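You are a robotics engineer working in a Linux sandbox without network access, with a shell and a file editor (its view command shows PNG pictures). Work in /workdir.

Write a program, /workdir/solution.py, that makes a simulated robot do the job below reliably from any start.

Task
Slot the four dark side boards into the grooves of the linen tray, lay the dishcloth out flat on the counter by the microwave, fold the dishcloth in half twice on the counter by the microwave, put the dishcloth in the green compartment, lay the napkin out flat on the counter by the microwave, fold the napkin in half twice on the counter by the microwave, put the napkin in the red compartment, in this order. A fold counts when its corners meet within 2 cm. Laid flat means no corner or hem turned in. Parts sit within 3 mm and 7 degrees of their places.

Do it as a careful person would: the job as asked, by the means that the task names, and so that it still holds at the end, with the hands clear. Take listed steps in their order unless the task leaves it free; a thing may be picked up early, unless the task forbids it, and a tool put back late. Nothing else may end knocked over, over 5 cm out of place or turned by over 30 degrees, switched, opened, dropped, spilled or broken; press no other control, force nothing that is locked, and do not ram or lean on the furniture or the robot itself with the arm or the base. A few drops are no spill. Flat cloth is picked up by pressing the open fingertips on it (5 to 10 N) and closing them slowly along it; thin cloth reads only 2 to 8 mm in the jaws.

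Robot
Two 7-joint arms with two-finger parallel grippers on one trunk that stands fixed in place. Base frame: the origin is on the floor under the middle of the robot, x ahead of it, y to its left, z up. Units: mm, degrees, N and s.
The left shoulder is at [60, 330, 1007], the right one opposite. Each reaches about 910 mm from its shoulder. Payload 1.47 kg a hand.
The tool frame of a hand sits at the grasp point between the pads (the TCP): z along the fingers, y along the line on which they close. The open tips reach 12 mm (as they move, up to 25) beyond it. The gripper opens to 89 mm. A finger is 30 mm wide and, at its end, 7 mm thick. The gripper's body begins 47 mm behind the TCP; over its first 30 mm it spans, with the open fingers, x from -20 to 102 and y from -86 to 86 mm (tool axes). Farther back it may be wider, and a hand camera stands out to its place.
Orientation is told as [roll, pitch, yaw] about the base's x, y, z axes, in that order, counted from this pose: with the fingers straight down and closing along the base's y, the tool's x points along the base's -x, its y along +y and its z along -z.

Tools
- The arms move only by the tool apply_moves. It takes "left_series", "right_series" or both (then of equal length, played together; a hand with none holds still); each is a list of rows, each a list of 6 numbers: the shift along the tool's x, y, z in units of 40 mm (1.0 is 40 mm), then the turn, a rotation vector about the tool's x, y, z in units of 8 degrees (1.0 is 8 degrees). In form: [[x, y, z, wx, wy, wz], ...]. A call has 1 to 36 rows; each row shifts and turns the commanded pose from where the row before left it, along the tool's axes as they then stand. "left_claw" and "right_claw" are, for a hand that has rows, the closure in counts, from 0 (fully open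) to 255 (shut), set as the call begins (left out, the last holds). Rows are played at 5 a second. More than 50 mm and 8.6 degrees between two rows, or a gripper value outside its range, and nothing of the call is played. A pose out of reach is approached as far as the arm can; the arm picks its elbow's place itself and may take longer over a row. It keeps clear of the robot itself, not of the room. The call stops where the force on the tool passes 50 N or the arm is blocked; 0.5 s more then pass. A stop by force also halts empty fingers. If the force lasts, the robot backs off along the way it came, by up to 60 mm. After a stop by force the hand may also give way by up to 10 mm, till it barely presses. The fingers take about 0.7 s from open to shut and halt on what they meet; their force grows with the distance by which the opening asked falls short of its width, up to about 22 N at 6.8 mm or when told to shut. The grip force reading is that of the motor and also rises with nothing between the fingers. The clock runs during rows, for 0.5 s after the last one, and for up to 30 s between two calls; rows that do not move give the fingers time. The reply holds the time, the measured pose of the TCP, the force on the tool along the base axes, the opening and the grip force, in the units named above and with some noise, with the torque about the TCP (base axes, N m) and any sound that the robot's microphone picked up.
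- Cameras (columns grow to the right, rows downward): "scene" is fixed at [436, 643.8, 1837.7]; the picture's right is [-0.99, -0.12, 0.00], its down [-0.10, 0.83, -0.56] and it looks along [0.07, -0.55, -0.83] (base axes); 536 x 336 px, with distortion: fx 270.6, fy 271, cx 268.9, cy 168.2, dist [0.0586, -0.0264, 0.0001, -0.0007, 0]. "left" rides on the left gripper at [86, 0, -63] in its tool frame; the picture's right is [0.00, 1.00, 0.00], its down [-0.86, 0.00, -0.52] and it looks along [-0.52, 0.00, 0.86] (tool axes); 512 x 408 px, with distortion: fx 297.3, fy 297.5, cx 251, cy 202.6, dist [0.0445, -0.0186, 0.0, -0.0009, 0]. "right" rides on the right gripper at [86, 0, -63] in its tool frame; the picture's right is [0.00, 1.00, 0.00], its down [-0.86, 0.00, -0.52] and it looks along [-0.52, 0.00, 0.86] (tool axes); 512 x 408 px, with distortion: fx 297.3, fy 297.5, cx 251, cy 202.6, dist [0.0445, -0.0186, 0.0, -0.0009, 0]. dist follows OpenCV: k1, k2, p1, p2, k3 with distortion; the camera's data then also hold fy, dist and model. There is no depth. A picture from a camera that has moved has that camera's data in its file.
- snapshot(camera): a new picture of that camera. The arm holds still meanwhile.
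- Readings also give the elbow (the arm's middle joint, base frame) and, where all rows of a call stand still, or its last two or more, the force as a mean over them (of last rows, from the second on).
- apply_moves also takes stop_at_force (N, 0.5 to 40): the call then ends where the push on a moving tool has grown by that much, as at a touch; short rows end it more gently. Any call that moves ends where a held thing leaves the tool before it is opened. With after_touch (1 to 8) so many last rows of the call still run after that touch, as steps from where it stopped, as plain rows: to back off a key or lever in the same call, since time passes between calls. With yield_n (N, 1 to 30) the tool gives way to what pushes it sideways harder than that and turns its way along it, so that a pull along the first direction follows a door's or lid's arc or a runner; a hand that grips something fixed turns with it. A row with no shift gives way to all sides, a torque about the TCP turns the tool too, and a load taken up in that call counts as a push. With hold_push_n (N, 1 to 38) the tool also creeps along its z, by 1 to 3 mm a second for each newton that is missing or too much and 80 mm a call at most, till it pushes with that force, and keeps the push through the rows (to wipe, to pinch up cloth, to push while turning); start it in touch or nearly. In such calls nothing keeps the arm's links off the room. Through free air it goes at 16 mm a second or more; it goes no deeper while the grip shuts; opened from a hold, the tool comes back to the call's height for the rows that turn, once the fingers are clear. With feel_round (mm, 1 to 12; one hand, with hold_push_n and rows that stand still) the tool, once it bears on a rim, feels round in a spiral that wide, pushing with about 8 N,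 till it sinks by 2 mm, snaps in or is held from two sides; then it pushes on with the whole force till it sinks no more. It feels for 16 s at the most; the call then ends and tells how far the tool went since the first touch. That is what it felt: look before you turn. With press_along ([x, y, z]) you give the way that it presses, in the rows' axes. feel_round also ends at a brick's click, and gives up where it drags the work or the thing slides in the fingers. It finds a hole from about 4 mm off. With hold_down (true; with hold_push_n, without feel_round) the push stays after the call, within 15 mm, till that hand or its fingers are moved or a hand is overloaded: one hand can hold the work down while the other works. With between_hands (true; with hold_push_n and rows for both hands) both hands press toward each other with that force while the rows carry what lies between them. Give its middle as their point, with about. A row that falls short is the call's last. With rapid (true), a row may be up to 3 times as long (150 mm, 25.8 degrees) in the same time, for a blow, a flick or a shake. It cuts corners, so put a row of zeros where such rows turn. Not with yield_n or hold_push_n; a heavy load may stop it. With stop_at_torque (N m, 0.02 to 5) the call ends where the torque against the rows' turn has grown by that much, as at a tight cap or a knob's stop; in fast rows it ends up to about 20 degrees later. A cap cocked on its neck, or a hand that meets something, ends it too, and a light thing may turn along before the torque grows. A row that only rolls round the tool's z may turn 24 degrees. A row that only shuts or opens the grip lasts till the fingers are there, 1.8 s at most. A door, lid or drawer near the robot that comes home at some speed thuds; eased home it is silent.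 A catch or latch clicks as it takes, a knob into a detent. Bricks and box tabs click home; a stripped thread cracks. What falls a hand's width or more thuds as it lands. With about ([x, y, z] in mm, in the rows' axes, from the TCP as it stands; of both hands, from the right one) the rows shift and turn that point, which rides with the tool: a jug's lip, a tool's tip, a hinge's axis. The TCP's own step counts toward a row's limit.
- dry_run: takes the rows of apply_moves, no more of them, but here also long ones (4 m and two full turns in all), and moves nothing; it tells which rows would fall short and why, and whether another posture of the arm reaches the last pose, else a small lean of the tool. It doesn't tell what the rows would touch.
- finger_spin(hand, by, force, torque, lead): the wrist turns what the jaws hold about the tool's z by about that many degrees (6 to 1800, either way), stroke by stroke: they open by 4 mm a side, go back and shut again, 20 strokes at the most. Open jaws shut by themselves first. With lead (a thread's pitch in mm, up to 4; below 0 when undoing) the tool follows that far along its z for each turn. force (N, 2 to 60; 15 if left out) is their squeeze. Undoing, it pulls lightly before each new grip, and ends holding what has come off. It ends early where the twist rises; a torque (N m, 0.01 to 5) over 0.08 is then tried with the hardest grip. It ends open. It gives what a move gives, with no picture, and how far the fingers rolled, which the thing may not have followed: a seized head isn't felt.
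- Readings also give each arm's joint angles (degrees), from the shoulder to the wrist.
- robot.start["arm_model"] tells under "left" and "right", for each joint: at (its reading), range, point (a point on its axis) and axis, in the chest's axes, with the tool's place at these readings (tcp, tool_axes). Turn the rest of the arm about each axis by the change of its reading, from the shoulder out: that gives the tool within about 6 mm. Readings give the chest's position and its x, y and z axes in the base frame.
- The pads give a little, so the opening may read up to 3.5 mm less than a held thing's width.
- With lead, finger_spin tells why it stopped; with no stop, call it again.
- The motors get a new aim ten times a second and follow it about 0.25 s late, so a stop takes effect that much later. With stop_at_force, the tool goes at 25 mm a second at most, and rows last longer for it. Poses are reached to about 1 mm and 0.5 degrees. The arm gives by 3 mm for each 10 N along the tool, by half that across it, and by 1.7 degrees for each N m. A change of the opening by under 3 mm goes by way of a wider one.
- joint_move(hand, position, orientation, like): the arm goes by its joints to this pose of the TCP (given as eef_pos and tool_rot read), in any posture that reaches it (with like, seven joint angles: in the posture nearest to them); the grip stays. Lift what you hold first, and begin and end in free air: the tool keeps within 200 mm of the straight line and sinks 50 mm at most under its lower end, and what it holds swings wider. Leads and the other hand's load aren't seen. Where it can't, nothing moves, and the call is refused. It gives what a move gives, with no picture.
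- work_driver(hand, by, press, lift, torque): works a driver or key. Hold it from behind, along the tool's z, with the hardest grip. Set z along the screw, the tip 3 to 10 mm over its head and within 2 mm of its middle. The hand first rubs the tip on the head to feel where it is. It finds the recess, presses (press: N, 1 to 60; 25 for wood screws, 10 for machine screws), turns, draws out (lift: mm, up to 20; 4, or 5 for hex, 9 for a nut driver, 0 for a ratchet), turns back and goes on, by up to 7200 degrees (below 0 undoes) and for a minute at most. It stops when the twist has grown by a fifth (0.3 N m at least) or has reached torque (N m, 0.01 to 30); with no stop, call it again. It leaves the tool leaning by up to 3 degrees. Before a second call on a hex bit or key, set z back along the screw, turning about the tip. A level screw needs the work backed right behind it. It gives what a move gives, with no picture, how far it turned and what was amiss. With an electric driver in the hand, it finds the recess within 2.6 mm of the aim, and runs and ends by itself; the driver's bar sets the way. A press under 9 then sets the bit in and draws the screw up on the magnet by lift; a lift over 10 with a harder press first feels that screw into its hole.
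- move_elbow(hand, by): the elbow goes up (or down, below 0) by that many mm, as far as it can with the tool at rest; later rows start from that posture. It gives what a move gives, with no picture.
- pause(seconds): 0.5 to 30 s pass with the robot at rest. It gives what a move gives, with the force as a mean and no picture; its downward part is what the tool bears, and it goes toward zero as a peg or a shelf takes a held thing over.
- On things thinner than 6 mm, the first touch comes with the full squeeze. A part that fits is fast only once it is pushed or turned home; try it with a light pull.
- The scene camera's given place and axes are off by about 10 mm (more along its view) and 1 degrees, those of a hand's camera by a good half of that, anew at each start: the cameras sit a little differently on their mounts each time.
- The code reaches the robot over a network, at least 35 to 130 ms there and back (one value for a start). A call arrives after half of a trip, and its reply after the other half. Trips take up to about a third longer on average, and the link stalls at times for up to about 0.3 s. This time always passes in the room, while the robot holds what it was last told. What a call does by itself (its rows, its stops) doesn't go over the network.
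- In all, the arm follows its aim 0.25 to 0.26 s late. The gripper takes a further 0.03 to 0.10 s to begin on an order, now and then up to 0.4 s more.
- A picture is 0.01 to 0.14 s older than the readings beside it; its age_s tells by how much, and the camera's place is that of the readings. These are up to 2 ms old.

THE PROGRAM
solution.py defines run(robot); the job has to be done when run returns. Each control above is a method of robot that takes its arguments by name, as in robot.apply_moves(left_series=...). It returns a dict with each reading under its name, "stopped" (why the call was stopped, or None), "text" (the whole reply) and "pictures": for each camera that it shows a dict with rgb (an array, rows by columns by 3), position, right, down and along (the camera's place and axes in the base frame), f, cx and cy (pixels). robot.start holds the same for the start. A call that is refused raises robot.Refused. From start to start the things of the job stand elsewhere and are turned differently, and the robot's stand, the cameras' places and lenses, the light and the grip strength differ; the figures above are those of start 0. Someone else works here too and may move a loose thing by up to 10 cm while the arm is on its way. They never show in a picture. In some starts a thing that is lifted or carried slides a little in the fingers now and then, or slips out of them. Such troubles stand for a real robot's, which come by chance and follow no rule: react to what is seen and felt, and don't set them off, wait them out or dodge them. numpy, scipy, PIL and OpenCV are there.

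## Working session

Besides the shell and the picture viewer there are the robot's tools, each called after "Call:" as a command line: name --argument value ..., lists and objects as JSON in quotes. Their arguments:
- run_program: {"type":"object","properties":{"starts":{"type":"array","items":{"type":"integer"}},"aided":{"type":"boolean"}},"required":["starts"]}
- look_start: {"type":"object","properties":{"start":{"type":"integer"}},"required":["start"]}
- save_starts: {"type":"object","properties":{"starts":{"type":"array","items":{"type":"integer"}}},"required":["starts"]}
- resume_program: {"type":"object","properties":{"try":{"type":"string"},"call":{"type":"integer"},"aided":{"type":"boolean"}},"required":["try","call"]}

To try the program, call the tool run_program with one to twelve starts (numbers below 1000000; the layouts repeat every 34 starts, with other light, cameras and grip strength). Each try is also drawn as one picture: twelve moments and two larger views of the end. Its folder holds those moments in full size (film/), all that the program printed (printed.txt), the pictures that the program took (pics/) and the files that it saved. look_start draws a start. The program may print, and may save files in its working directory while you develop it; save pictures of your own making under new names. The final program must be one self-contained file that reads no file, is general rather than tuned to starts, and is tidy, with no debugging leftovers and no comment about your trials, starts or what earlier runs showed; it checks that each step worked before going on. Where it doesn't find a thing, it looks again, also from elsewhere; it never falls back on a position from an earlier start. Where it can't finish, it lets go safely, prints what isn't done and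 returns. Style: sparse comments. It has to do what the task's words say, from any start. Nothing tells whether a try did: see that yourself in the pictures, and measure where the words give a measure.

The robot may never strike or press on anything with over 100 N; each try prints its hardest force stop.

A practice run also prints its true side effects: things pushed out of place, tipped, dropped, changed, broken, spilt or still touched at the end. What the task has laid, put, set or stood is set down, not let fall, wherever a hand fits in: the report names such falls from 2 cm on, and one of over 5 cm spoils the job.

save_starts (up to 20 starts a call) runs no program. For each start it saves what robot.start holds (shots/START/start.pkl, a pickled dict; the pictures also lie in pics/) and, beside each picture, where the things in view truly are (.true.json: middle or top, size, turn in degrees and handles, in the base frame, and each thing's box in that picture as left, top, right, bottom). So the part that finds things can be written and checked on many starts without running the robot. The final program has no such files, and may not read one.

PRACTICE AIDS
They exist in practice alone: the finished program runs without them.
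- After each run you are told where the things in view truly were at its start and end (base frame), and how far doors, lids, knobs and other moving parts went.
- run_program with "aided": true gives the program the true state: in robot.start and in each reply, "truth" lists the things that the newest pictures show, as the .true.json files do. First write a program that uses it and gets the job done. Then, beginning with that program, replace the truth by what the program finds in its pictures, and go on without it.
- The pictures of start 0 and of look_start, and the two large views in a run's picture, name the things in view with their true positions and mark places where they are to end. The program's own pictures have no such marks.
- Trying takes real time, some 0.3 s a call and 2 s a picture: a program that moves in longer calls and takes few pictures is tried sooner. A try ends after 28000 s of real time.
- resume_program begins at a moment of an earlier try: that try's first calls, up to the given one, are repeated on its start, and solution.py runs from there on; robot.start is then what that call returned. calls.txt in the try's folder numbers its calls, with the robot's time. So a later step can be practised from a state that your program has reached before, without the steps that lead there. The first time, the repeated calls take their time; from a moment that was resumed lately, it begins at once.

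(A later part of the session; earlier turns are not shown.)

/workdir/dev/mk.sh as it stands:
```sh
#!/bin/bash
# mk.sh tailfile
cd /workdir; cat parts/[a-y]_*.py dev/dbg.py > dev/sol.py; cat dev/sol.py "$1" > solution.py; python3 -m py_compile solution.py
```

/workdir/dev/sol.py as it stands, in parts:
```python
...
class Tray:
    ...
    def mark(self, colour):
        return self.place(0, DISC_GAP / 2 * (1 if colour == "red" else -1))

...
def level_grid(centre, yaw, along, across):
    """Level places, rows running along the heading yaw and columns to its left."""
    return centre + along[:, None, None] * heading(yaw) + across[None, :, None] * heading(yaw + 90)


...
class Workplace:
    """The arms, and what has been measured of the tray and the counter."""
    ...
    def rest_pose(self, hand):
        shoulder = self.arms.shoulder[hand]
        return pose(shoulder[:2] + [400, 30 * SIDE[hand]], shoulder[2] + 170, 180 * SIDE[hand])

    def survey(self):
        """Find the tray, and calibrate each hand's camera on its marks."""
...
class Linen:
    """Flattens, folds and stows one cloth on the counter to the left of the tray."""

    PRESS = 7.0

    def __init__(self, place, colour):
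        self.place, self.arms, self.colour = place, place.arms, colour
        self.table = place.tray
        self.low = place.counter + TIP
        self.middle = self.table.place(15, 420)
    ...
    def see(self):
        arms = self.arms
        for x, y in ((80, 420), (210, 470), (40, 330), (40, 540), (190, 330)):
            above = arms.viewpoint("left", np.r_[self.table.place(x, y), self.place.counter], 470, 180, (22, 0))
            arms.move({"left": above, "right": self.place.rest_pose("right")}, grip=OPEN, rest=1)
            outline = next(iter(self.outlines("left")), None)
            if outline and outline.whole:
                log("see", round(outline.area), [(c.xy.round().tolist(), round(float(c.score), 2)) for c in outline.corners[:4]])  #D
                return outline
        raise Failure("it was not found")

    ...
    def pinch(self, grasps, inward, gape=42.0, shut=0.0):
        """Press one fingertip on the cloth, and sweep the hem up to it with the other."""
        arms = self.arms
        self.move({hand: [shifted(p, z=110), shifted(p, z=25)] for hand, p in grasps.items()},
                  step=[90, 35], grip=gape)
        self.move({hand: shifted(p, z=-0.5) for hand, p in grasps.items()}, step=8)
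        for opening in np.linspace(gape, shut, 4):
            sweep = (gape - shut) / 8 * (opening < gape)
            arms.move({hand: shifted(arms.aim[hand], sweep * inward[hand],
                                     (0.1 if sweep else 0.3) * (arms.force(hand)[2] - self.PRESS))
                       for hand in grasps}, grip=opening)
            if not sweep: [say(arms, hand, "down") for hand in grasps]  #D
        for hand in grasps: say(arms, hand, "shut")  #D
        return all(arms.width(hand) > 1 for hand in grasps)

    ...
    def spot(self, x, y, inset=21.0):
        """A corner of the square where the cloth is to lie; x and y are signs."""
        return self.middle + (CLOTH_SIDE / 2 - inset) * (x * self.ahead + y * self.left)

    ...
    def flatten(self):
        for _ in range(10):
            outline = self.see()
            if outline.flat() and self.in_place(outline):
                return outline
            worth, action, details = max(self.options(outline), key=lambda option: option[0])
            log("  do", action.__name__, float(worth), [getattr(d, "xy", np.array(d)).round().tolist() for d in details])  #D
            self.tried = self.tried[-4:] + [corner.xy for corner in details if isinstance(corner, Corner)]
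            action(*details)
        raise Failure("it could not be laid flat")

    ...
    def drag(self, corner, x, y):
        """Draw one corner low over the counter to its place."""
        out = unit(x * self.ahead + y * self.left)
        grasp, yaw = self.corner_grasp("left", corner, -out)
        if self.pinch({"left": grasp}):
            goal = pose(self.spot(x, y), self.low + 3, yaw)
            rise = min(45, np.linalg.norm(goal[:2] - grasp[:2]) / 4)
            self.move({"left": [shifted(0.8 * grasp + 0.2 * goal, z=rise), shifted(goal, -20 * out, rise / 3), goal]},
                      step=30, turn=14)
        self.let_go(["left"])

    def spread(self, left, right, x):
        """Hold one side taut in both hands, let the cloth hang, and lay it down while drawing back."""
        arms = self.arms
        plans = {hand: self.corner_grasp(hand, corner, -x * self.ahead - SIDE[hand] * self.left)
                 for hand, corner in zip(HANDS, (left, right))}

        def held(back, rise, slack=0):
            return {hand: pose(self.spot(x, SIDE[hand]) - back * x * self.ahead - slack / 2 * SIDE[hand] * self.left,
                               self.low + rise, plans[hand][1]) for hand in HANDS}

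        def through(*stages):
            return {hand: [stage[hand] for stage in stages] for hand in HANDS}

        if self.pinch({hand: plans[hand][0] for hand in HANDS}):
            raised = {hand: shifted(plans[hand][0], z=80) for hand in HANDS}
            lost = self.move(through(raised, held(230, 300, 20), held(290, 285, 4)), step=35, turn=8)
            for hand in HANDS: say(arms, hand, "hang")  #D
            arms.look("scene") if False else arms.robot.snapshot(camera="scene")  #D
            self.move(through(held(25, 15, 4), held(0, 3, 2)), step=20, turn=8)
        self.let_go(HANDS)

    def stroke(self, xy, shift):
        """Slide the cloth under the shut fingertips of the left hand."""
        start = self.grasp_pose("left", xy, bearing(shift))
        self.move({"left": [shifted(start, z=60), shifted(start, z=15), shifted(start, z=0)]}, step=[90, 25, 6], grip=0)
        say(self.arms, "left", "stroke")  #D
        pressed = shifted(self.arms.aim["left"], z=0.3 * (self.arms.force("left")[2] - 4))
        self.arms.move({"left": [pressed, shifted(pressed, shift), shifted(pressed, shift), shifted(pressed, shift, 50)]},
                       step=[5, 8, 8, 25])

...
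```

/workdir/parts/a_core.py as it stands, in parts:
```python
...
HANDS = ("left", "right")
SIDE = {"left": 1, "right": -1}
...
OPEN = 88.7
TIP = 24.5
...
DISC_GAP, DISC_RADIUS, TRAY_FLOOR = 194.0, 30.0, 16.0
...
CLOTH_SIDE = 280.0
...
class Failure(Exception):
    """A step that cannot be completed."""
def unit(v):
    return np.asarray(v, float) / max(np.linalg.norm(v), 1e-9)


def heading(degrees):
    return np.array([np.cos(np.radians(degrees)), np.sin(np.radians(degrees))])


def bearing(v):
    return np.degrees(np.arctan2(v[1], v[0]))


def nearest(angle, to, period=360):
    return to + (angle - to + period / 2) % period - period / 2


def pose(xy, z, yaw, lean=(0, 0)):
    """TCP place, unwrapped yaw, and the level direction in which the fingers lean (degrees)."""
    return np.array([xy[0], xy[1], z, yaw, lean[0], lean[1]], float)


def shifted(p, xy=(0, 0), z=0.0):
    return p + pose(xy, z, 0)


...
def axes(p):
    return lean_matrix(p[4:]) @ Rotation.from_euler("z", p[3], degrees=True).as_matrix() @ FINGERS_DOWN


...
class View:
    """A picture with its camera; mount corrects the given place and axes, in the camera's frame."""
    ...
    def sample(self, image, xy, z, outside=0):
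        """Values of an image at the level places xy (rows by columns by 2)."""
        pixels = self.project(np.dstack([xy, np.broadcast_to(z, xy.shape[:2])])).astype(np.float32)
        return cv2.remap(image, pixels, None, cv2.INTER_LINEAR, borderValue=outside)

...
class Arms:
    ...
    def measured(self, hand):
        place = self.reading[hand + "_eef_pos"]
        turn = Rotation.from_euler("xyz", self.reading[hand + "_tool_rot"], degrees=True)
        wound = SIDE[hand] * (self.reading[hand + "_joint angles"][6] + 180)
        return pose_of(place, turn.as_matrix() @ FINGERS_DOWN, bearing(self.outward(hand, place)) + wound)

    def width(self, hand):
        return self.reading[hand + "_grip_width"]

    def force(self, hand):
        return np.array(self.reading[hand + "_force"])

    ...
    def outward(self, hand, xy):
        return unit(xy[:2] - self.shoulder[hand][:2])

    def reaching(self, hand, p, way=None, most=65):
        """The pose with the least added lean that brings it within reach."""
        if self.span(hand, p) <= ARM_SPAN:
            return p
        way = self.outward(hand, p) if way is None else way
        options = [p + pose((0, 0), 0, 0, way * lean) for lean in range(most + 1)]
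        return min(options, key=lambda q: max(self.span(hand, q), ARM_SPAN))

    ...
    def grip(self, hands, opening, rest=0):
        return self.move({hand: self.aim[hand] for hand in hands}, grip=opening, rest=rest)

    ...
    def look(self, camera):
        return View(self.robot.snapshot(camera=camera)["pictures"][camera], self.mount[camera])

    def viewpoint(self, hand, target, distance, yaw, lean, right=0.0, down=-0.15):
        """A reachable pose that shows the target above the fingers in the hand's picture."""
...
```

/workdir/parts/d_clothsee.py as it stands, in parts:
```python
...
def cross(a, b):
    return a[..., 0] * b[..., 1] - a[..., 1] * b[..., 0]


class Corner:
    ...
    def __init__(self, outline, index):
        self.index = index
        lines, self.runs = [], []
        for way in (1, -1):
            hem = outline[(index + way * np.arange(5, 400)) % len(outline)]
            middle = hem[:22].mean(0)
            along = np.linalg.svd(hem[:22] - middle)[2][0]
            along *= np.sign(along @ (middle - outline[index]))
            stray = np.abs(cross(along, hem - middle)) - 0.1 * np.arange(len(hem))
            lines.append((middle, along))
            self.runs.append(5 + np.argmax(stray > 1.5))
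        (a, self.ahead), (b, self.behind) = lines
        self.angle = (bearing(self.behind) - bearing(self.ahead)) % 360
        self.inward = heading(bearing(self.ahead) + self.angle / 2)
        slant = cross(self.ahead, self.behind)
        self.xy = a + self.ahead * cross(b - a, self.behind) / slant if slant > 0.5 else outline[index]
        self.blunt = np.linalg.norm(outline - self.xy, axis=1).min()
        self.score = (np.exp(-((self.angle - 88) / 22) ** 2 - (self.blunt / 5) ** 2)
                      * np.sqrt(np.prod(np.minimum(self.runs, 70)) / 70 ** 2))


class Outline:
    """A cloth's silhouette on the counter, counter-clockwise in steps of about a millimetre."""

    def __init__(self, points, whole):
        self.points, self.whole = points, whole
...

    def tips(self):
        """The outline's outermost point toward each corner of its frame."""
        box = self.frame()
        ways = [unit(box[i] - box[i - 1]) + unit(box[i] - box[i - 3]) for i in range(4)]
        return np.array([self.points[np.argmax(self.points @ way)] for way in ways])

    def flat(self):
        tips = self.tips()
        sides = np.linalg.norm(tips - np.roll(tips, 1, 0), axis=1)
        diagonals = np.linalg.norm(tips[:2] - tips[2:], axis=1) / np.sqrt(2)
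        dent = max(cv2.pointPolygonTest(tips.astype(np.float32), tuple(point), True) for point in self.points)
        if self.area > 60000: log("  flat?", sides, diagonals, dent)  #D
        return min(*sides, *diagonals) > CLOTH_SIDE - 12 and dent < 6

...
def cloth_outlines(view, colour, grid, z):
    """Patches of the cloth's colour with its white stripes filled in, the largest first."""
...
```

View /workdir/dev/v.png

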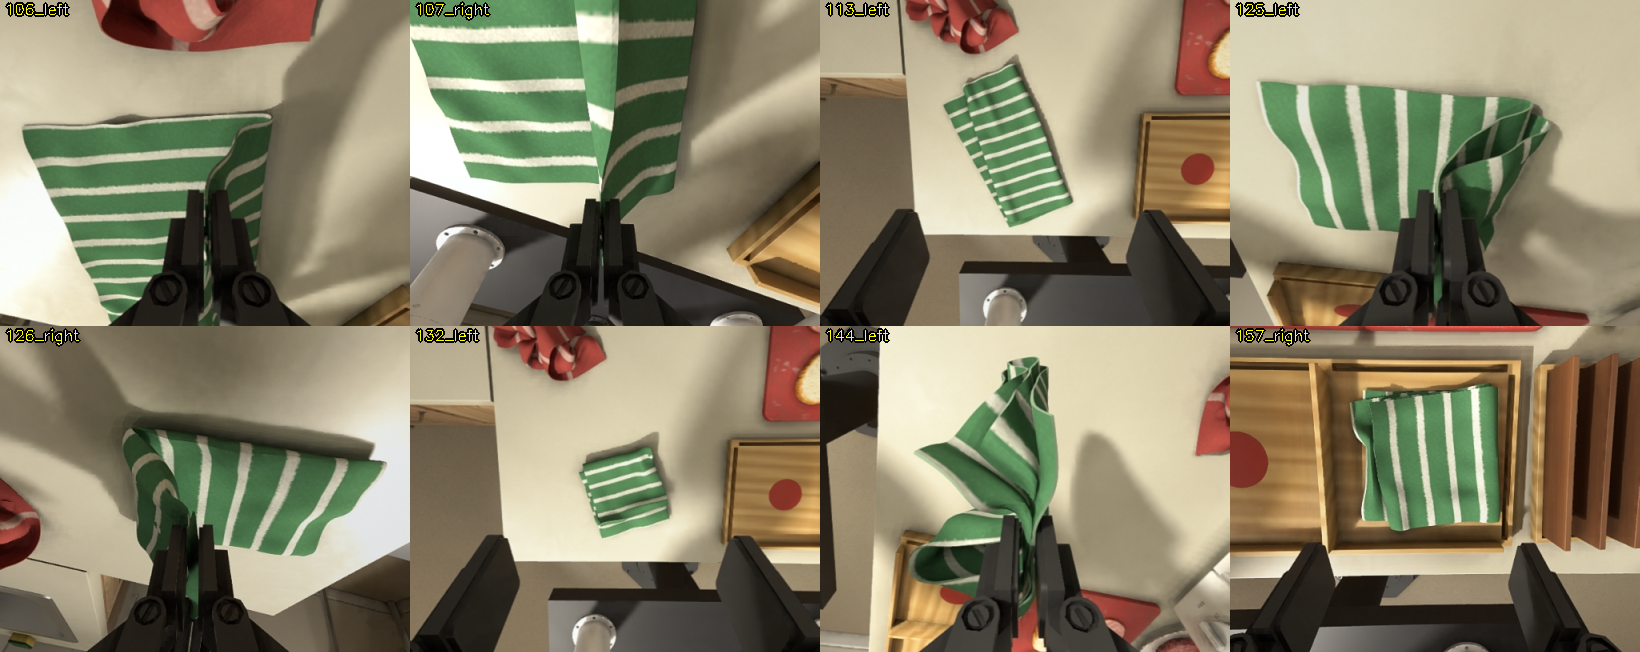

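```bash
cd /workdir && cp parts/h_linen.py dev/h_linen_old.py && cat > parts/h_linen.py <<'E'


class Pinch:
    """A hand's hold on a hem, beside the point tip: inward is square to that hem and across runs along it."""

    STUB = 30.0

    def __init__(self, hand, tip, inward, across, inset=18.0):
        self.hand, self.tip, self.inward, self.across, self.inset = hand, tip, inward, across, inset
        self.yaw = None

    def place(self):
        return self.tip + self.STUB * self.inward + self.inset * self.across

    def wind(self, arms, twist, goal, liked=200):
        """Choose the wrist's turn so that it can twist on the way to goal; returns how awkward that is."""
        def awkward(yaw):
            ends = SIDE[self.hand] * np.array([yaw - bearing(arms.outward(self.hand, self.place())),
                                               yaw + twist - bearing(arms.outward(self.hand, goal))])
            return abs(ends.mean() - liked) + 20 * max(np.abs(ends - 180).max() - 160, 0)

        self.yaw = min(bearing(self.inward) + np.arange(-630, 631, 180), key=awkward)
        return awkward(self.yaw)


class Fingers:
    """Works on cloth with poses that give the fingertips' place, and their rise over the counter."""

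    PRESS = 7.0

    def __init__(self, place):
        self.arms, self.counter = place.arms, place.counter

    def tcp(self, hand, tips, way=None):
        p = upright = shifted(tips, z=self.counter + TIP)
        for _ in range(3):
            p = np.r_[upright[:4], self.arms.reaching(hand, np.r_[p[:4], tips[4:]], way)[4:]]
            frame = axes(p)
            p = shifted(p, -TIP * frame[:2, 2], 15 * abs(frame[2, 0]) - TIP * (1 + frame[2, 2]))
        return p

    def move(self, paths, **options):
        return self.arms.move({hand: [self.tcp(hand, p) for p in np.atleast_2d(path)] for hand, path in paths.items()},
                              **options)

    def level(self, hand, tips):
        """The pose within reach, leaning only so that both fingertips stay at one height."""
        way = heading(nearest(tips[3], bearing(self.arms.outward(hand, tips)), 180))
        return np.r_[tips[:4], self.tcp(hand, tips, way)[4:]]

    def pinch(self, pinches, gape=42.0, shut=0.0, tilt=0.0, splay=0.0):
        """Press one fingertip on the cloth, and sweep the hem up to it with the other."""
        arms = self.arms
        starts = {p.hand: self.level(p.hand, pose(p.place() - (gape - shut) / 2 * p.inward, 0, p.yaw,
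                                                  tilt * p.inward + splay * p.across)) for p in pinches}
        self.move({hand: [shifted(p, z=110), shifted(p, z=25)] for hand, p in starts.items()}, step=[90, 35], grip=gape)
        self.move({hand: shifted(p, z=tilt / 2 - 0.5) for hand, p in starts.items()}, step=8)
        for opening in np.linspace(gape, shut, 4):
            sweep = (gape - shut) / 8 * (opening < gape)
            arms.move({p.hand: shifted(arms.aim[p.hand], sweep * p.inward,
                                       (0.1 if sweep else 0.3) * (arms.force(p.hand)[2] - self.PRESS))
                       for p in pinches}, grip=opening)
        for hand in starts: say(arms, hand, "shut")  #D
        return all(map(self.holds, starts))

    def holds(self, hand):
        return self.arms.width(hand) > 1

    def let_go(self, hands):
        arms = self.arms
        arms.grip(hands, OPEN, rest=1)
        arms.move({hand: [shifted(arms.aim[hand], z=z) for z in (30, 110)] for hand in hands}, step=[15, 45])

    def stroke(self, xy, shift):
        """Slide the cloth under the shut fingertips of the left hand."""
        arms = self.arms
        start = self.level("left", pose(xy, 0, nearest(bearing(shift) - 90, 180, 180)))
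        self.move({"left": [shifted(start, z=60), shifted(start, z=15), start]}, step=[90, 25, 6], grip=0)
        pressed = shifted(arms.aim["left"], z=0.3 * (arms.force("left")[2] - 4))
        arms.move({"left": [pressed, shifted(pressed, shift), shifted(pressed, shift), shifted(pressed, shift, 50)]},
                  step=[5, 8, 8, 25])


class Linen:
    """Flattens, folds and stows one cloth on the counter to the left of the tray."""

    def __init__(self, place, colour):
        self.place, self.arms, self.colour = place, place.arms, colour
        self.fingers = Fingers(place)
        self.table = place.tray
        self.middle = self.table.place(30, 420)
        self.ahead, self.left = heading(self.table.yaw), heading(self.table.yaw + 90)
        self.tried = []
        self.grid = level_grid(self.table.xy, self.table.yaw, np.arange(-200.0, 400), np.arange(200.0, 700))

    def outlines(self, hand):
        return cloth_outlines(self.arms.look(hand), self.colour, self.grid, self.place.counter + 2)

    def see(self):
        arms = self.arms
        for x, y in ((80, 420), (210, 470), (40, 330), (40, 540), (190, 330)):
            above = arms.viewpoint("left", np.r_[self.table.place(x, y), self.place.counter], 470, 180, (22, 0))
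            arms.move({"left": above, "right": self.place.rest_pose("right")}, grip=OPEN, rest=1)
            outline = next(iter(self.outlines("left")), None)
            if outline and outline.whole:
                note(self, outline)  #D
                return outline
        raise Failure("it was not found")

    def spot(self, x, y):
        """A corner of the square where the cloth is to lie; x and y are signs."""
        return self.middle + CLOTH_SIDE / 2 * (x * self.ahead + y * self.left)

    def flatten(self):
        for _ in range(12):
            outline = self.see()
            if outline.flat() and self.in_place(outline):
                return outline
            worth, action, details = max(self.options(outline), key=lambda option: option[0])
            did(action.__name__, worth, details)  #D
            self.tried = self.tried[-4:] + [corner.xy for corner in details if isinstance(corner, Corner)]
            action(*details)
        raise Failure("it could not be laid flat")

    def in_place(self, outline):
        spots = [self.spot(x, y) for x in (-1, 1) for y in (-1, 1)]
        return all(np.linalg.norm(outline.tips() - spot, axis=1).min() < 45 for spot in spots)

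    def options(self, outline):
        def fresh(corner):
            return corner.score * 0.3 ** sum(np.linalg.norm(corner.xy - xy) < 15 for xy in self.tried)

        if outline.area > 0.88 * CLOTH_SIDE ** 2 and self.in_place(outline) and len(outline.corners) >= 4:
            yield 3 * min(map(fresh, outline.corners[:4])), self.smooth, outline.corners[:4]
        for corner in outline.corners:
            out = unit(corner.xy - outline.centre) - 0.7 * corner.inward + (self.middle - outline.centre) / 150
            x, y = np.sign(out @ self.ahead - 0.6), np.sign(out @ self.left)
            gain = (self.spot(x, y) - corner.xy) @ unit(x * self.ahead + y * self.left)
            yield fresh(corner) * np.clip(gain / 90, 0.02, 1) * 0.6, self.drag, (corner, x, y)
        for right, left in itertools.permutations(outline.corners[:5], 2):
            chord = left.xy - right.xy
            if chord @ self.left < 175 or np.linalg.norm(right.xy - self.arms.shoulder["right"][:2]) > 850:
                continue
            hems = outline.hem(left, right), outline.hem(right, left)
            body = hems[0] - hems[1] if max(hems) > 0.3 else cross(right.inward + left.inward, chord)
            trust = 0.35 + 1.2 * max(hems) if np.linalg.norm(chord) < CLOTH_SIDE + 10 else 0
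            yield min(fresh(left), fresh(right)) * trust * (1 if body > 0 else 0.7), self.spread, (left, right, np.sign(body))

    def smooth(self, *corners):
        for corner in corners:
            self.fingers.stroke(corner.xy + 24 * corner.inward, -14 * corner.inward)

    def drag(self, corner, x, y):
        """Draw one corner low over the counter to its place."""
        out = unit(x * self.ahead + y * self.left)
        twist = np.clip(nearest(bearing(-out) - bearing(corner.inward), 0), -130, 130)
        goal = self.spot(x, y) - 33 * out

        def awkward(pinch):
            strain = pinch.wind(self.arms, twist, goal)
            return strain + 8 * np.linalg.norm(self.fingers.level("left", pose(pinch.place(), 0, pinch.yaw))[4:])

        pinch = min((Pinch("left", corner.xy, *hems) for hems in itertools.permutations(corner.hems())), key=awkward)
        if self.fingers.pinch([pinch]):
            start, end = pose(pinch.place(), 0, pinch.yaw), pose(goal, 14, pinch.yaw + twist)
            rise = min(45, np.linalg.norm(goal - start[:2]) / 4)
            self.fingers.move({"left": [shifted(0.8 * start + 0.2 * end, z=rise), shifted(end, -20 * out, rise / 5), end]},
                              step=30, turn=14)
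        self.fingers.let_go(["left"])

    def abreast(self, pinches, half, base, body, stages, splay=0.0):
        """Both hands' waypoints, each a distance from base toward body and a rise, with the held hem taut."""
        left = heading(nearest(bearing(body) + 90, bearing(self.left), 180))
        return {p.hand: [pose(base + along * body + half * SIDE[p.hand] * left, rise,
                              p.yaw + nearest(bearing(body) - bearing(p.inward), 0), -splay * SIDE[p.hand] * left)
                         for along, rise in stages] for p in pinches}

    def spread(self, left, right, sign):
        """Hold one side taut in both hands, let the cloth hang, and lay it down while drawing back."""
        body = sign * self.ahead
        pinches = [Pinch(hand, corner.xy, *corner.hems()[::-int(sign) * SIDE[hand]])
                   for hand, corner in zip(HANDS, (left, right))]
        for p in pinches:
            p.wind(self.arms, nearest(bearing(body) - bearing(p.inward), 0), self.spot(0, SIDE[p.hand]), 215)
        if self.fingers.pinch(pinches):
            paths = self.abreast(pinches, CLOTH_SIDE / 2 - 21, self.middle, body,
                                 [(80, 290), (142, 280), (142, 270), (128, 245), (62, 210), (-60, 110), (-112, 22)])
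            self.fingers.move({p.hand: [pose(p.place(), 80, p.yaw)] + paths[p.hand] for p in pinches},
                              step=[35, 30, 20, 2, 15, 20, 20, 20], turn=8)
        self.fingers.let_go(HANDS)

    def fold(self, outline, body, way, base, layers):
        """Lift by the end opposite body, lay the lower half down from base toward way, and bring the rest back."""
        splay = 12.0 * (layers - 1)
        tips = outline.tips(body)
        hem = tips[0] - tips[1]
        pinches = [Pinch(hand, tip, unit(far - tip), -SIDE[hand] * unit(hem), 18 + 0.3 * splay)
                   for hand, tip, far in zip(HANDS, tips, tips[::-1])]
        half = np.linalg.norm(hem) / 2 - pinches[0].inset
        for p in pinches:
            p.wind(self.arms, nearest(bearing(way) - bearing(p.inward), 0),
                   base + half * SIDE[p.hand] * heading(bearing(way) + 90), 280 if splay else 215)
        if self.fingers.pinch(pinches, tilt=1.5 * (layers - 1), splay=splay):
            paths = self.abreast(pinches, half, base, way,
                                 [(-5, 280), (-5, 270), (10, 245), (75, 210), (180, 125), (115, 70)], splay)
            self.fingers.move({p.hand: [pose(p.place() + 40 * body, 200, p.yaw, splay * p.across)] + paths[p.hand]
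                               for p in pinches}, step=[35, 25, 2, 15, 20, 20, 20], turn=8)
            for stages in ([(62, 42)], [(40, 36), (28, 26)]):
                base, way = self.lower_hem(base, way, np.linalg.norm(hem))
                self.fingers.move(self.abreast(pinches, half, base, way, stages, splay), step=15, rest=1)
        self.fingers.let_go(HANDS)
        return way

    def lower_hem(self, base, way, length):
        """The middle of the lower half's hem and the way from there to the crease, as both hands see them."""
        left, gaps = heading(bearing(way) + 90), {}
        for hand in HANDS:
            expected, out = base + length / 2 * SIDE[hand] * left, SIDE[hand] * left - way
            points = [point for patch in self.outlines(hand) for point in patch.points]
            gap = max(points, key=lambda point: point @ out, default=np.zeros(2)) - expected
            mid(self, hand, expected + gap, [gap @ way, gap @ left])  #D
            if np.linalg.norm(gap) < 45:
                gaps[hand] = gap
        if len(gaps) == 2:
            way = unit(way + (gaps["right"] - gaps["left"]) @ way / length * left)
        return base + sum(gaps.values()) / max(len(gaps), 1), way

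    def stow(self, outline, body):
        """Carry the folded cloth by all four hems, and trail it down into its compartment."""
        tray = self.place.tray
        tips = outline.tips(body)
        across = unit(tips[1] - tips[0])
        pinch = Pinch("left", tips[0], heading(bearing(across) + 90), across, np.linalg.norm(tips[1] - tips[0]) / 2)
        middle = tray.mark(self.colour) - 3 * heading(tray.yaw)
        way = unit(tray.mark(self.colour) - tray.xy)
        twist = nearest(bearing(way) - bearing(pinch.inward), 0)
        pinch.wind(self.arms, twist, middle)
        if self.fingers.pinch([pinch], gape=54, shut=8, tilt=3):
            lift = [pose(pinch.place() + along * pinch.inward, rise, pinch.yaw) for along, rise in ((5, 70), (50, 200))]
            lay = [pose(middle + along * way, TRAY_FLOOR + rise, pinch.yaw + twist)
                   for along, rise in ((0, 190), (68, 180), (68, 170), (68, 116), (50, 100), (0, 65), (-25, 40), (-35, 34))]
            self.fingers.move({"left": lift + lay}, step=[20, 20, 35, 20, 2, 15, 15, 15, 15, 15], turn=8)
            say(self.arms, "left", "laid")  #D
        self.fingers.let_go(["left"])

    def put_away(self):
        outline = self.flatten()
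        way = self.fold(outline, self.ahead, heading(self.table.yaw - 62), self.middle - 5 * self.ahead + 60 * self.left, 1)
        way = self.fold(self.see(), heading(bearing(way) + 90), heading(self.table.yaw + 15), self.middle - 85 * self.ahead - 35 * self.left, 2)
        self.stow(self.see(), way)
E
python3 - <<'E'
p='/workdir/parts/d_clothsee.py'; s=open(p).read()
s=s.replace('''/ 70 ** 2))

''','''/ 70 ** 2))

    def hems(self):
        """The ways of its two hems, counter-clockwise along the outline first."""
        return [heading(bearing(self.inward) + turn) for turn in (-45, 45)]

''',1)
s=s.replace('''    def tips(self):
        """The outline's outermost point toward each corner of its frame."""
        box = self.frame()
''','''    def tips(self, body=(1, 0)):
        """The outermost point toward each corner of its frame, beginning with the side opposite body."""
        box = self.frame()
        box = np.roll(box, -np.argmin((box + np.roll(box, -1, 0)) @ body), 0)
''')
open(p,'w').write(s)
p='/workdir/parts/a_core.py'; s=open(p).read()
s=s.replace('''        return View(self.robot.snapshot(camera=camera)["pictures"][camera], self.mount[camera])''','''        return dbg_look(self, camera)  #D
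        return View(self.robot.snapshot(camera=camera)["pictures"][camera], self.mount[camera])''')
open(p,'w').write(s)
E
cat > dev/dbg.py <<'E'


import time as _time, pickle as _pickle
_T0=_time.time(); _S={'tiles':[],'calls':0}
def log(*a):
    with open('log.txt','a') as f: f.write(' '.join(str(np.round(x,1).tolist()) if isinstance(x,np.ndarray) else (f'{x:.2f}' if isinstance(x,float) else str(x)) for x in a)+'\n')
def say(a,h,tag=''):
    l=a.reading
    log(tag,h[0],'t',l['clock'],'rt',round(_time.time()-_T0),a.measured(h),'F',l[h+'_force'],'w',l[h+'_grip_width'],l[h+'_gripper_force'],'q',[round(x) for x in l[h+'_joint angles']])
def which(robot):
    p=robot.start['pictures']['scene']['position'][0]
    T={0:436,1:427.6,2:1085.6,4:776.3,6:1123.1,9:685.9,16:1131.3,21:944.0,24:1114.7,26:1128.9,27:476.8,31:317.7}
    return min(T,key=lambda k:abs(T[k]-p))
def run(robot):
    import traceback
    try: trial(robot)
    except Exception: log(traceback.format_exc()[-600:])
def dbg_look(a,cam):
    r=a.robot.snapshot(camera=cam); v=View(r['pictures'][cam],a.mount[cam]); _S['view']=v; _S['truth']=r.get('truth',[]); _S['t']=r.get('clock',a.reading['clock'])
    return v
def true_cloth(colour):
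    for t in _S['truth']:
        if t['name']==('dishcloth' if colour=='green' else 'napkin'): return t
def gaps(t):
    c=np.array(t['own_corners']); d=np.linalg.norm(c[:,None]-c,axis=2)
    if d.max()<90: return 'GAP4 %d'%d.max()
    s=np.sort(d[np.triu_indices(4,1)])
    return 'GAP2 %d %d'%(s[0],s[1]) if s[1]<70 and s[2]>200 else ''
def tile(c,outs,marks=(),grid=None,z=2):
    g=(c.grid if grid is None else grid)[::-1,::-1]; v=_S['view']; im=v.sample(v.rgb,g,c.place.counter+z).copy()
    e0=g[1,0]-g[0,0]; e1=g[0,1]-g[0,0]
    px=lambda p:(int(round((p[:2]-g[0,0])@e1/(e1@e1))),int(round((p[:2]-g[0,0])@e0/(e0@e0))))
    for q in outs:
        for k in q.corners[:5]:
            if k.score>0.03: cv2.line(im,px(k.xy),px(k.xy+20*k.inward),(0,255,255),2); cv2.putText(im,'%d'%(100*k.score),px(k.xy-14*k.inward),0,0.6,(0,0,255),2)
    t=true_cloth(c.colour)
    for k in (t['own_corners'] if t else []): cv2.circle(im,px(np.array(k)),4,(255,255,0),-1)
    for m in marks: cv2.drawMarker(im,px(np.array(m)),(255,0,255),0,14,2)
    _S['tiles'].append(im); _S['px']=px; flush()
def flush(): cv2.imwrite('tile%02d.jpg'%len(_S['tiles']),_S['tiles'][-1][...,::-1])
def note(c,o):
    t=true_cloth(c.colour); tile(c,[o])
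    log('see#%d'%len(_S['tiles']),'t',_S['t'],round(o.area),*((np.array(t['own_corners']).astype(int).tolist(),t['lies_open'],int(t['top_z']),gaps(t)) if t else ()))
def did(name,worth,details):
    log('  do',name,float(worth),[getattr(d,'xy',np.array(d)).round().tolist() for d in details])
    im=_S['tiles'][-1]
    cv2.putText(im,name+' '+' '.join(str(int(d)) for d in details if np.isscalar(d)),(5,25),0,0.9,(255,0,255),2)
    for d in details:
        if hasattr(d,'xy'): cv2.circle(im,_S['px'](d.xy),14,(255,0,255),2)
    flush()
def mid(c,h,p,gap):
    t=true_cloth(c.colour)
    log('  mid',h[0],p.round(),np.round(gap),[[int(x) for x in k] for k in t['own_corners'] if np.linalg.norm(k[:2]-p)<60] if t else '')
def final(c):
    w=c.place; a=w.arms; T=w.tray
    a.move({'left':a.viewpoint('left',np.r_[T.mark(c.colour),T.z],330,150,(15,-10))},rest=1); a.look('left')
    tile(c,[],grid=level_grid(T.mark(c.colour),T.yaw,np.arange(-150,150,.5),np.arange(-125,125,.5)),z=20); t=true_cloth(c.colour)
    if t: log('final#%d'%len(_S['tiles']),'t',_S['t'],(np.array(t['centre'][:2])-T.mark(c.colour)).round(),np.array(t['own_corners']).astype(int).tolist(),t['lies_open'],int(t['top_z']),gaps(t))
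E
cat > dev/t_cloth.py <<'E'
def trial(robot):
    w=Workplace(robot); a=w.arms; w.survey()
    _pickle.dump((a.mount,vars(w.tray)),open('cal.pkl','wb'))
    for colour in ('green','red'):
        c=Linen(w,colour); c.put_away(); final(c)
E
cat > dev/tiles.py <<'E'
import sys,glob,cv2,numpy as np
# tiles.py run starts(comma) [scale] [cols] [first:last]
run=sys.argv[1]; sc=float(sys.argv[3]) if len(sys.argv)>3 else 0.36; cols=int(sys.argv[4]) if len(sys.argv)>4 else 10
lo,hi=(map(int,sys.argv[5].split(':')) if len(sys.argv)>5 else (1,999))
rows=[]
for s in sys.argv[2].split(','):
    ims=[]
    for f in sorted(glob.glob(f'/workdir/runs/{run}_start{s}/tile*.jpg'),key=lambda f:int(f.split('tile')[-1][:-4]))[lo-1:hi]:
        a=cv2.imread(f)[30:570]; a=cv2.resize(a,(int(500*sc),int(540*sc)),interpolation=cv2.INTER_AREA)
        cv2.putText(a,s+'#'+f.split('tile')[-1][:-4],(2,a.shape[0]-4),0,0.4,(0,255,255),1); ims.append(a)
    while len(ims)%cols: ims.append(np.zeros_like(ims[0]))
    rows+=[np.hstack(ims[i:i+cols]) for i in range(0,len(ims),cols)]
cv2.imwrite('/workdir/dev/v.png',np.vstack(rows))
E
dev/mk.sh dev/t_cloth.py
```

```text
(no output)
```

```bash
cd /workdir && python3 - <<'E'
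p='parts/h_linen.py'; s=open(p).read()
s=s.replace("SIDE[hand] * left - way\n","0.5 * SIDE[hand] * left - way\n")
s=s.replace('''    def level(self, hand, tips):
        """The pose within reach, leaning only so that both fingertips stay at one height."""
        way = heading(nearest(tips[3], bearing(self.arms.outward(hand, tips)), 180))
        return np.r_[tips[:4], self.tcp(hand, tips, way)[4:]]
''','''    def leaning(self, hand, tips, axis):
        """The pose within reach, leaning only along the given bearing."""
        way = heading(nearest(axis, bearing(self.arms.outward(hand, tips)), 180))
        return np.r_[tips[:4], self.tcp(hand, tips, way)[4:]]

    def level(self, hand, tips):
        return self.leaning(hand, tips, tips[3])
''')
s=s.replace('''            lay = [pose(middle + along * way, TRAY_FLOOR + rise, pinch.yaw + twist)
''','''            lay = [self.fingers.leaning("left", pose(middle + along * way, TRAY_FLOOR + rise, pinch.yaw + twist), bearing(way))
''')
open(p,'w').write(s)
E
dev/mk.sh dev/t_cloth.py
```

```text
(no output)
```

Call:
run_program --starts '[0,3,5,14]' --aided true

```text
start 0: the program ran to its end; ended at 512 s after 316 calls; force stops 0; side effects: none; picture: runs/024_start0/film.png
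truly, at the start (base frame, mm): side board middle [509.0, -393.0, 942.0], turned -4.0 degrees; side board middle [506.0, -427.0, 942.0], turned -4.0 degrees; side board middle [504.0, -461.0, 942.0], turned -4.0 degrees; side board middle [501.0, -495.0, 942.0], turned -4.0 degrees; dishcloth middle [631.0, 150.0, 929.0], its own corners [[591.0, 243.0, 929.0], [699.0, 179.0, 911.0], [693.0, 146.0, 920.0], [516.0, 171.0, 911.0]], 26% lying open; counter by the microwave top [630.0, 250.0, 910.0], turned -90.0 degrees; green compartment top [502.0, -242.0, 926.0], turned -90.0 degrees; napkin middle [775.0, 393.0, 933.0], its own corners [[786.0, 369.0, 911.0], [751.0, 288.0, 913.0], [796.0, 324.0, 911.0], [776.0, 477.0, 911.0]], 20% lying open; red compartment top [502.0, -48.0, 926.0], turned -90.0 degrees; linen tray middle [505.0, -145.0, 933.0], turned -90.0 degrees; slotted rack middle [505.0, -444.0, 918.0], turned -94.0 degrees
truly, at the end (base frame, mm): side board middle [509.0, -393.0, 942.0], turned -4.0 degrees; side board middle [506.0, -427.0, 942.0], turned -4.0 degrees; side board middle [504.0, -461.0, 942.0], turned -4.0 degrees; side board middle [501.0, -495.0, 942.0], turned -4.0 degrees; dishcloth middle [499.0, -246.0, 933.0], its own corners [[585.0, -189.0, 937.0], [556.0, -172.0, 927.0], [565.0, -192.0, 929.0], [560.0, -191.0, 940.0]], 28% lying open; counter by the microwave top [630.0, 250.0, 910.0], turned -90.0 degrees; green compartment top [502.0, -242.0, 926.0], turned -90.0 degrees; napkin middle [499.0, 224.0, 923.0], its own corners [[429.0, 273.0, 924.0], [531.0, 187.0, 913.0], [445.0, 234.0, 911.0], [441.0, 287.0, 912.0]], 26% lying open; red compartment top [502.0, -48.0, 926.0], turned -90.0 degrees; slotted rack middle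 [505.0, -444.0, 918.0], turned -94.0 degrees; linen tray middle [505.0, -145.0, 933.0], turned -90.0 degrees; cheddar strip middle [457.0, -572.0, 920.0], turned -2.0 degrees; cheddar strip middle [553.0, -572.0, 920.0], turned 2.0 degrees; bread slice middle [710.0, -113.0, 928.0]; bread slice middle [712.0, -269.0, 928.0]; ham strip middle [457.0, -644.0, 921.0], turned -2.0 degrees
truly, parts that move: left cabinet drawer slides from 0 (shut) to 475 (open) mm: 0 at the start, 0 to 0 on the way, 0 at the end; microwave power dial turns from 0 (shut) to 180 (open) degrees: 180 at the start, 180 to 180 on the way, 180 at the end; microwave door turns from 0 (shut) to 100 (open) degrees: 0 at the start, 0 to 0 on the way, 0 at the end; microwave timer dial turns from 0 (shut) to 300 (open) degrees: 0 at the start, 0 to 0 on the way, 0 at the end; microwave turntable turns from 0 (shut) to 90 (open) degrees: 0 at the start, 0 to 0 on the way, 0 at the end

start 3: the program ran to its end; ended at 371 s after 243 calls; force stops 0; side effects: none; picture: runs/024_start3/film.png
truly, at the start (base frame, mm): side board middle [530.0, -336.0, 942.0], turned 5.0 degrees; side board middle [533.0, -370.0, 942.0], turned 5.0 degrees; side board middle [536.0, -404.0, 942.0], turned 5.0 degrees; side board middle [539.0, -438.0, 942.0], turned 5.0 degrees; dishcloth middle [681.0, 200.0, 929.0], its own corners [[641.0, 293.0, 929.0], [749.0, 229.0, 911.0], [743.0, 196.0, 920.0], [566.0, 221.0, 911.0]], 26% lying open; counter by the microwave top [680.0, 300.0, 910.0], turned -90.0 degrees; green compartment top [552.0, -192.0, 926.0], turned -90.0 degrees; napkin middle [825.0, 443.0, 933.0], its own corners [[836.0, 419.0, 911.0], [801.0, 338.0, 913.0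], [846.0, 374.0, 911.0], [826.0, 527.0, 911.0]], 20% lying open; red compartment top [552.0, 2.0, 926.0], turned -90.0 degrees; linen tray middle [555.0, -95.0, 933.0], turned -90.0 degrees; slotted rack middle [535.0, -387.0, 918.0], turned -85.0 degrees
truly, at the end (base frame, mm): side board middle [530.0, -336.0, 942.0], turned 5.0 degrees; side board middle [533.0, -370.0, 942.0], turned 5.0 degrees; side board middle [536.0, -404.0, 942.0], turned 5.0 degrees; side board middle [539.0, -438.0, 942.0], turned 5.0 degrees; dishcloth middle [539.0, -223.0, 939.0], its own corners [[600.0, -135.0, 927.0], [624.0, -203.0, 932.0], [624.0, -184.0, 927.0], [600.0, -227.0, 934.0]], 25% lying open; counter by the microwave top [680.0, 300.0, 910.0], turned -90.0 degrees; green compartment top [552.0, -192.0, 926.0], turned -90.0 degrees; napkin middle [573.0, 339.0, 913.0], its own corners [[723.0, 462.0, 911.0], [564.0, 476.0, 918.0], [481.0, 217.0, 915.0], [671.0, 181.0, 913.0]], 73% lying open; red compartment top [552.0, 2.0, 926.0], turned -90.0 degrees; slotted rack middle [535.0, -387.0, 918.0], turned -85.0 degrees; microwave door middle [968.0, 346.0, 1052.0], turned to 0.0 degrees (shut 0.0, open 100.0); cheddar strip middle [507.0, -522.0, 920.0], turned -2.0 degrees; cheddar strip middle [603.0, -522.0, 920.0], turned 2.0 degrees; ham strip middle [507.0, -594.0, 921.0], turned -2.0 degrees; ham strip middle [603.0, -594.0, 921.0], turned 2.0 degrees; linen tray middle [555.0, -95.0, 933.0], turned -90.0 degrees
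truly, parts that move: microwave power dial turns from 0 (shut) to 180 (open) degrees: 180 at the start, 180 to 180 on the way, 180 at the end; microwave timer dial turns from 0 (shut) to 300 (open) degrees: 0 at the start, 0 to 0 on the way, 0 at the end; microwave door turns from 0 (shut) to 100 (open) degrees: 0 at the start, 0 to 0 on the way, 0 at the end

start 5: the program ran to its end; ended at 260 s after 160 calls; force stops 0; side effects: none; picture: runs/024_start5/film.png
truly, at the start (base frame, mm): side board middle [451.0, -331.0, 942.0], turned 4.0 degrees; side board middle [454.0, -365.0, 942.0], turned 4.0 degrees; side board middle [456.0, -399.0, 942.0], turned 4.0 degrees; side board middle [458.0, -432.0, 942.0], turned 4.0 degrees; dishcloth middle [581.0, 200.0, 929.0], its own corners [[541.0, 293.0, 929.0], [648.0, 229.0, 911.0], [643.0, 196.0, 920.0], [466.0, 221.0, 911.0]], 26% lying open; counter by the microwave top [580.0, 300.0, 910.0], turned -90.0 degrees; green compartment top [452.0, -192.0, 926.0], turned -90.0 degrees; napkin middle [725.0, 443.0, 933.0], its own corners [[736.0, 419.0, 911.0], [701.0, 338.0, 913.0], [746.0, 374.0, 911.0], [726.0, 527.0, 911.0]], 20% lying open; red compartment top [452.0, 2.0, 926.0], turned -90.0 degrees; linen tray middle [455.0, -95.0, 933.0], turned -90.0 degrees; slotted rack middle [455.0, -382.0, 918.0], turned -86.0 degrees; bread slice middle [662.0, -219.0, 928.0]; bread slice middle [660.0, -63.0, 928.0]
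truly, at the end (base frame, mm): side board middle [451.0, -331.0, 942.0], turned 4.0 degrees; side board middle [454.0, -365.0, 942.0], turned 4.0 degrees; side board middle [456.0, -399.0, 942.0], turned 4.0 degrees; side board middle [458.0, -432.0, 942.0], turned 4.0 degrees; dishcloth middle [486.0, 323.0, 912.0], its own corners [[598.0, 463.0, 911.0], [594.0, 177.0, 911.0], [337.0, 188.0, 911.0], [353.0, 470.0, 919.0]], 93% lying open; counter by the microwave top [580.0, 300.0, 910.0], turned -90.0 degrees; green compartment top [452.0, -192.0, 926.0], turned -90.0 degrees; napkin middle [725.0, 443.0, 933.0], its own corners [[736.0, 419.0, 911.0], [701.0, 338.0, 913.0], [746.0, 374.0, 911.0], [726.0, 527.0, 911.0]], 20% lying open; red compartment top [452.0, 2.0, 926.0], turned -90.0 degrees; microwave timer dial middle [840.0, 117.0, 1008.0], turned to 0.0 degrees (shut 0.0, open 300.0); bread slice middle [660.0, -63.0, 928.0]; slotted rack middle [455.0, -382.0, 918.0], turned -86.0 degrees; microwave power dial middle [840.0, 117.0, 1105.0], turned to 180.0 degrees (shut 0.0, open 180.0); ham slice middle [771.0, -61.0, 923.0]; cheddar strip middle [503.0, -522.0, 920.0], turned 2.0 degrees; cheddar strip middle [407.0, -522.0, 920.0], turned -2.0 degrees
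truly, parts that move: left cabinet drawer slides from 0 (shut) to 475 (open) mm: 0 at the start, 0 to 0 on the way, 0 at the end; microwave door turns from 0 (shut) to 100 (open) degrees: 0 at the start, 0 to 0 on the way, 0 at the end; microwave timer dial turns from 0 (shut) to 300 (open) degrees: 0 at the start, 0 to 0 on the way, 0 at the end; microwave power dial turns from 0 (shut) to 180 (open) degrees: 180 at the start, 180 to 180 on the way, 180 at the end

start 14: the program ran to its end; ended at 469 s after 294 calls; force stops 0; side effects: none; picture: runs/024_start14/film.png
truly, at the start (base frame, mm): side board middle [454.0, -439.0, 942.0], turned 5.0 degrees; side board middle [457.0, -473.0, 942.0], turned 5.0 degrees; side board middle [460.0, -507.0, 942.0], turned 5.0 degrees; side board middle [463.0, -540.0, 942.0], turned 5.0 degrees; dishcloth middle [581.0, 100.0, 929.0], its own corners [[541.0, 193.0, 929.0], [648.0, 129.0, 911.0], [643.0, 96.0, 920.0], [466.0, 121.0, 911.0]], 26% lying open; counter by the microwave top [580.0, 200.0, 910.0], turned -90.0 degrees; green compartment top [452.0, -292.0, 926.0], turned -90.0 degrees; napkin middle [725.0, 343.0, 933.0], its own corners [[736.0, 319.0, 911.0], [701.0, 238.0, 913.0], [746.0, 274.0, 911.0], [726.0, 427.0, 911.0]], 20% lying open; red compartment top [452.0, -98.0, 926.0], turned -90.0 degrees; linen tray middle [455.0, -195.0, 933.0], turned -90.0 degrees; slotted rack middle [458.0, -490.0, 918.0], turned -85.0 degrees; bread slice middle [660.0, -163.0, 928.0]; bread slice middle [662.0, -319.0, 928.0]
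truly, at the end (base frame, mm): side board middle [454.0, -439.0, 942.0], turned 5.0 degrees; side board middle [457.0, -473.0, 942.0], turned 5.0 degrees; side board middle [460.0, -507.0, 942.0], turned 5.0 degrees; side board middle [463.0, -540.0, 942.0], turned 5.0 degrees; dishcloth middle [518.0, 94.0, 918.0], its own corners [[397.0, 119.0, 912.0], [620.0, 23.0, 911.0], [598.0, -23.0, 911.0], [391.0, 119.0, 911.0]], 36% lying open; counter by the microwave top [580.0, 200.0, 910.0], turned -90.0 degrees; green compartment top [452.0, -292.0, 926.0], turned -90.0 degrees; napkin middle [481.0, 195.0, 916.0], its own corners [[377.0, 341.0, 911.0], [376.0, 93.0, 911.0], [621.0, 44.0, 921.0], [630.0, 333.0, 911.0]], 93% lying open; red compartment top [452.0, -98.0, 926.0], turned -90.0 degrees; left cabinet drawer middle [542.0, 155.0, 778.0], slid to 0.0 (shut 0.0, open 475.0); slotted rack middle [458.0, -490.0, 918.0], turned -85.0 degrees; linen tray middle [455.0, -195.0, 933.0], turned -90.0 degrees; bread slice middle [662.0, -319.0, 928.0]; cheddar strip middle [503.0, -622.0, 920.0], turned 2.0 degrees; cheddar strip middle [407.0, -622.0, 920.0], turned -2.0 degrees; bread slice middle [660.0, -163.0, 928.0]
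truly, parts that move: microwave power dial turns from 0 (shut) to 180 (open) degrees: 180 at the start, 180 to 180 on the way, 180 at the end; microwave door turns from 0 (shut) to 100 (open) degrees: 0 at the start, 0 to 0 on the way, 0 at the end; middle cabinet drawer slides from 0 (shut) to 475 (open) mm: 0 at the start, 0 to 0 on the way, 0 at the end; left cabinet drawer slides from 0 (shut) to 475 (open) mm: 0 at the start, 0 to 0 on the way, 0 at the end; microwave timer dial turns from 0 (shut) to 300 (open) degrees: 0 at the start, 0 to 0 on the way, 0 at the end
```

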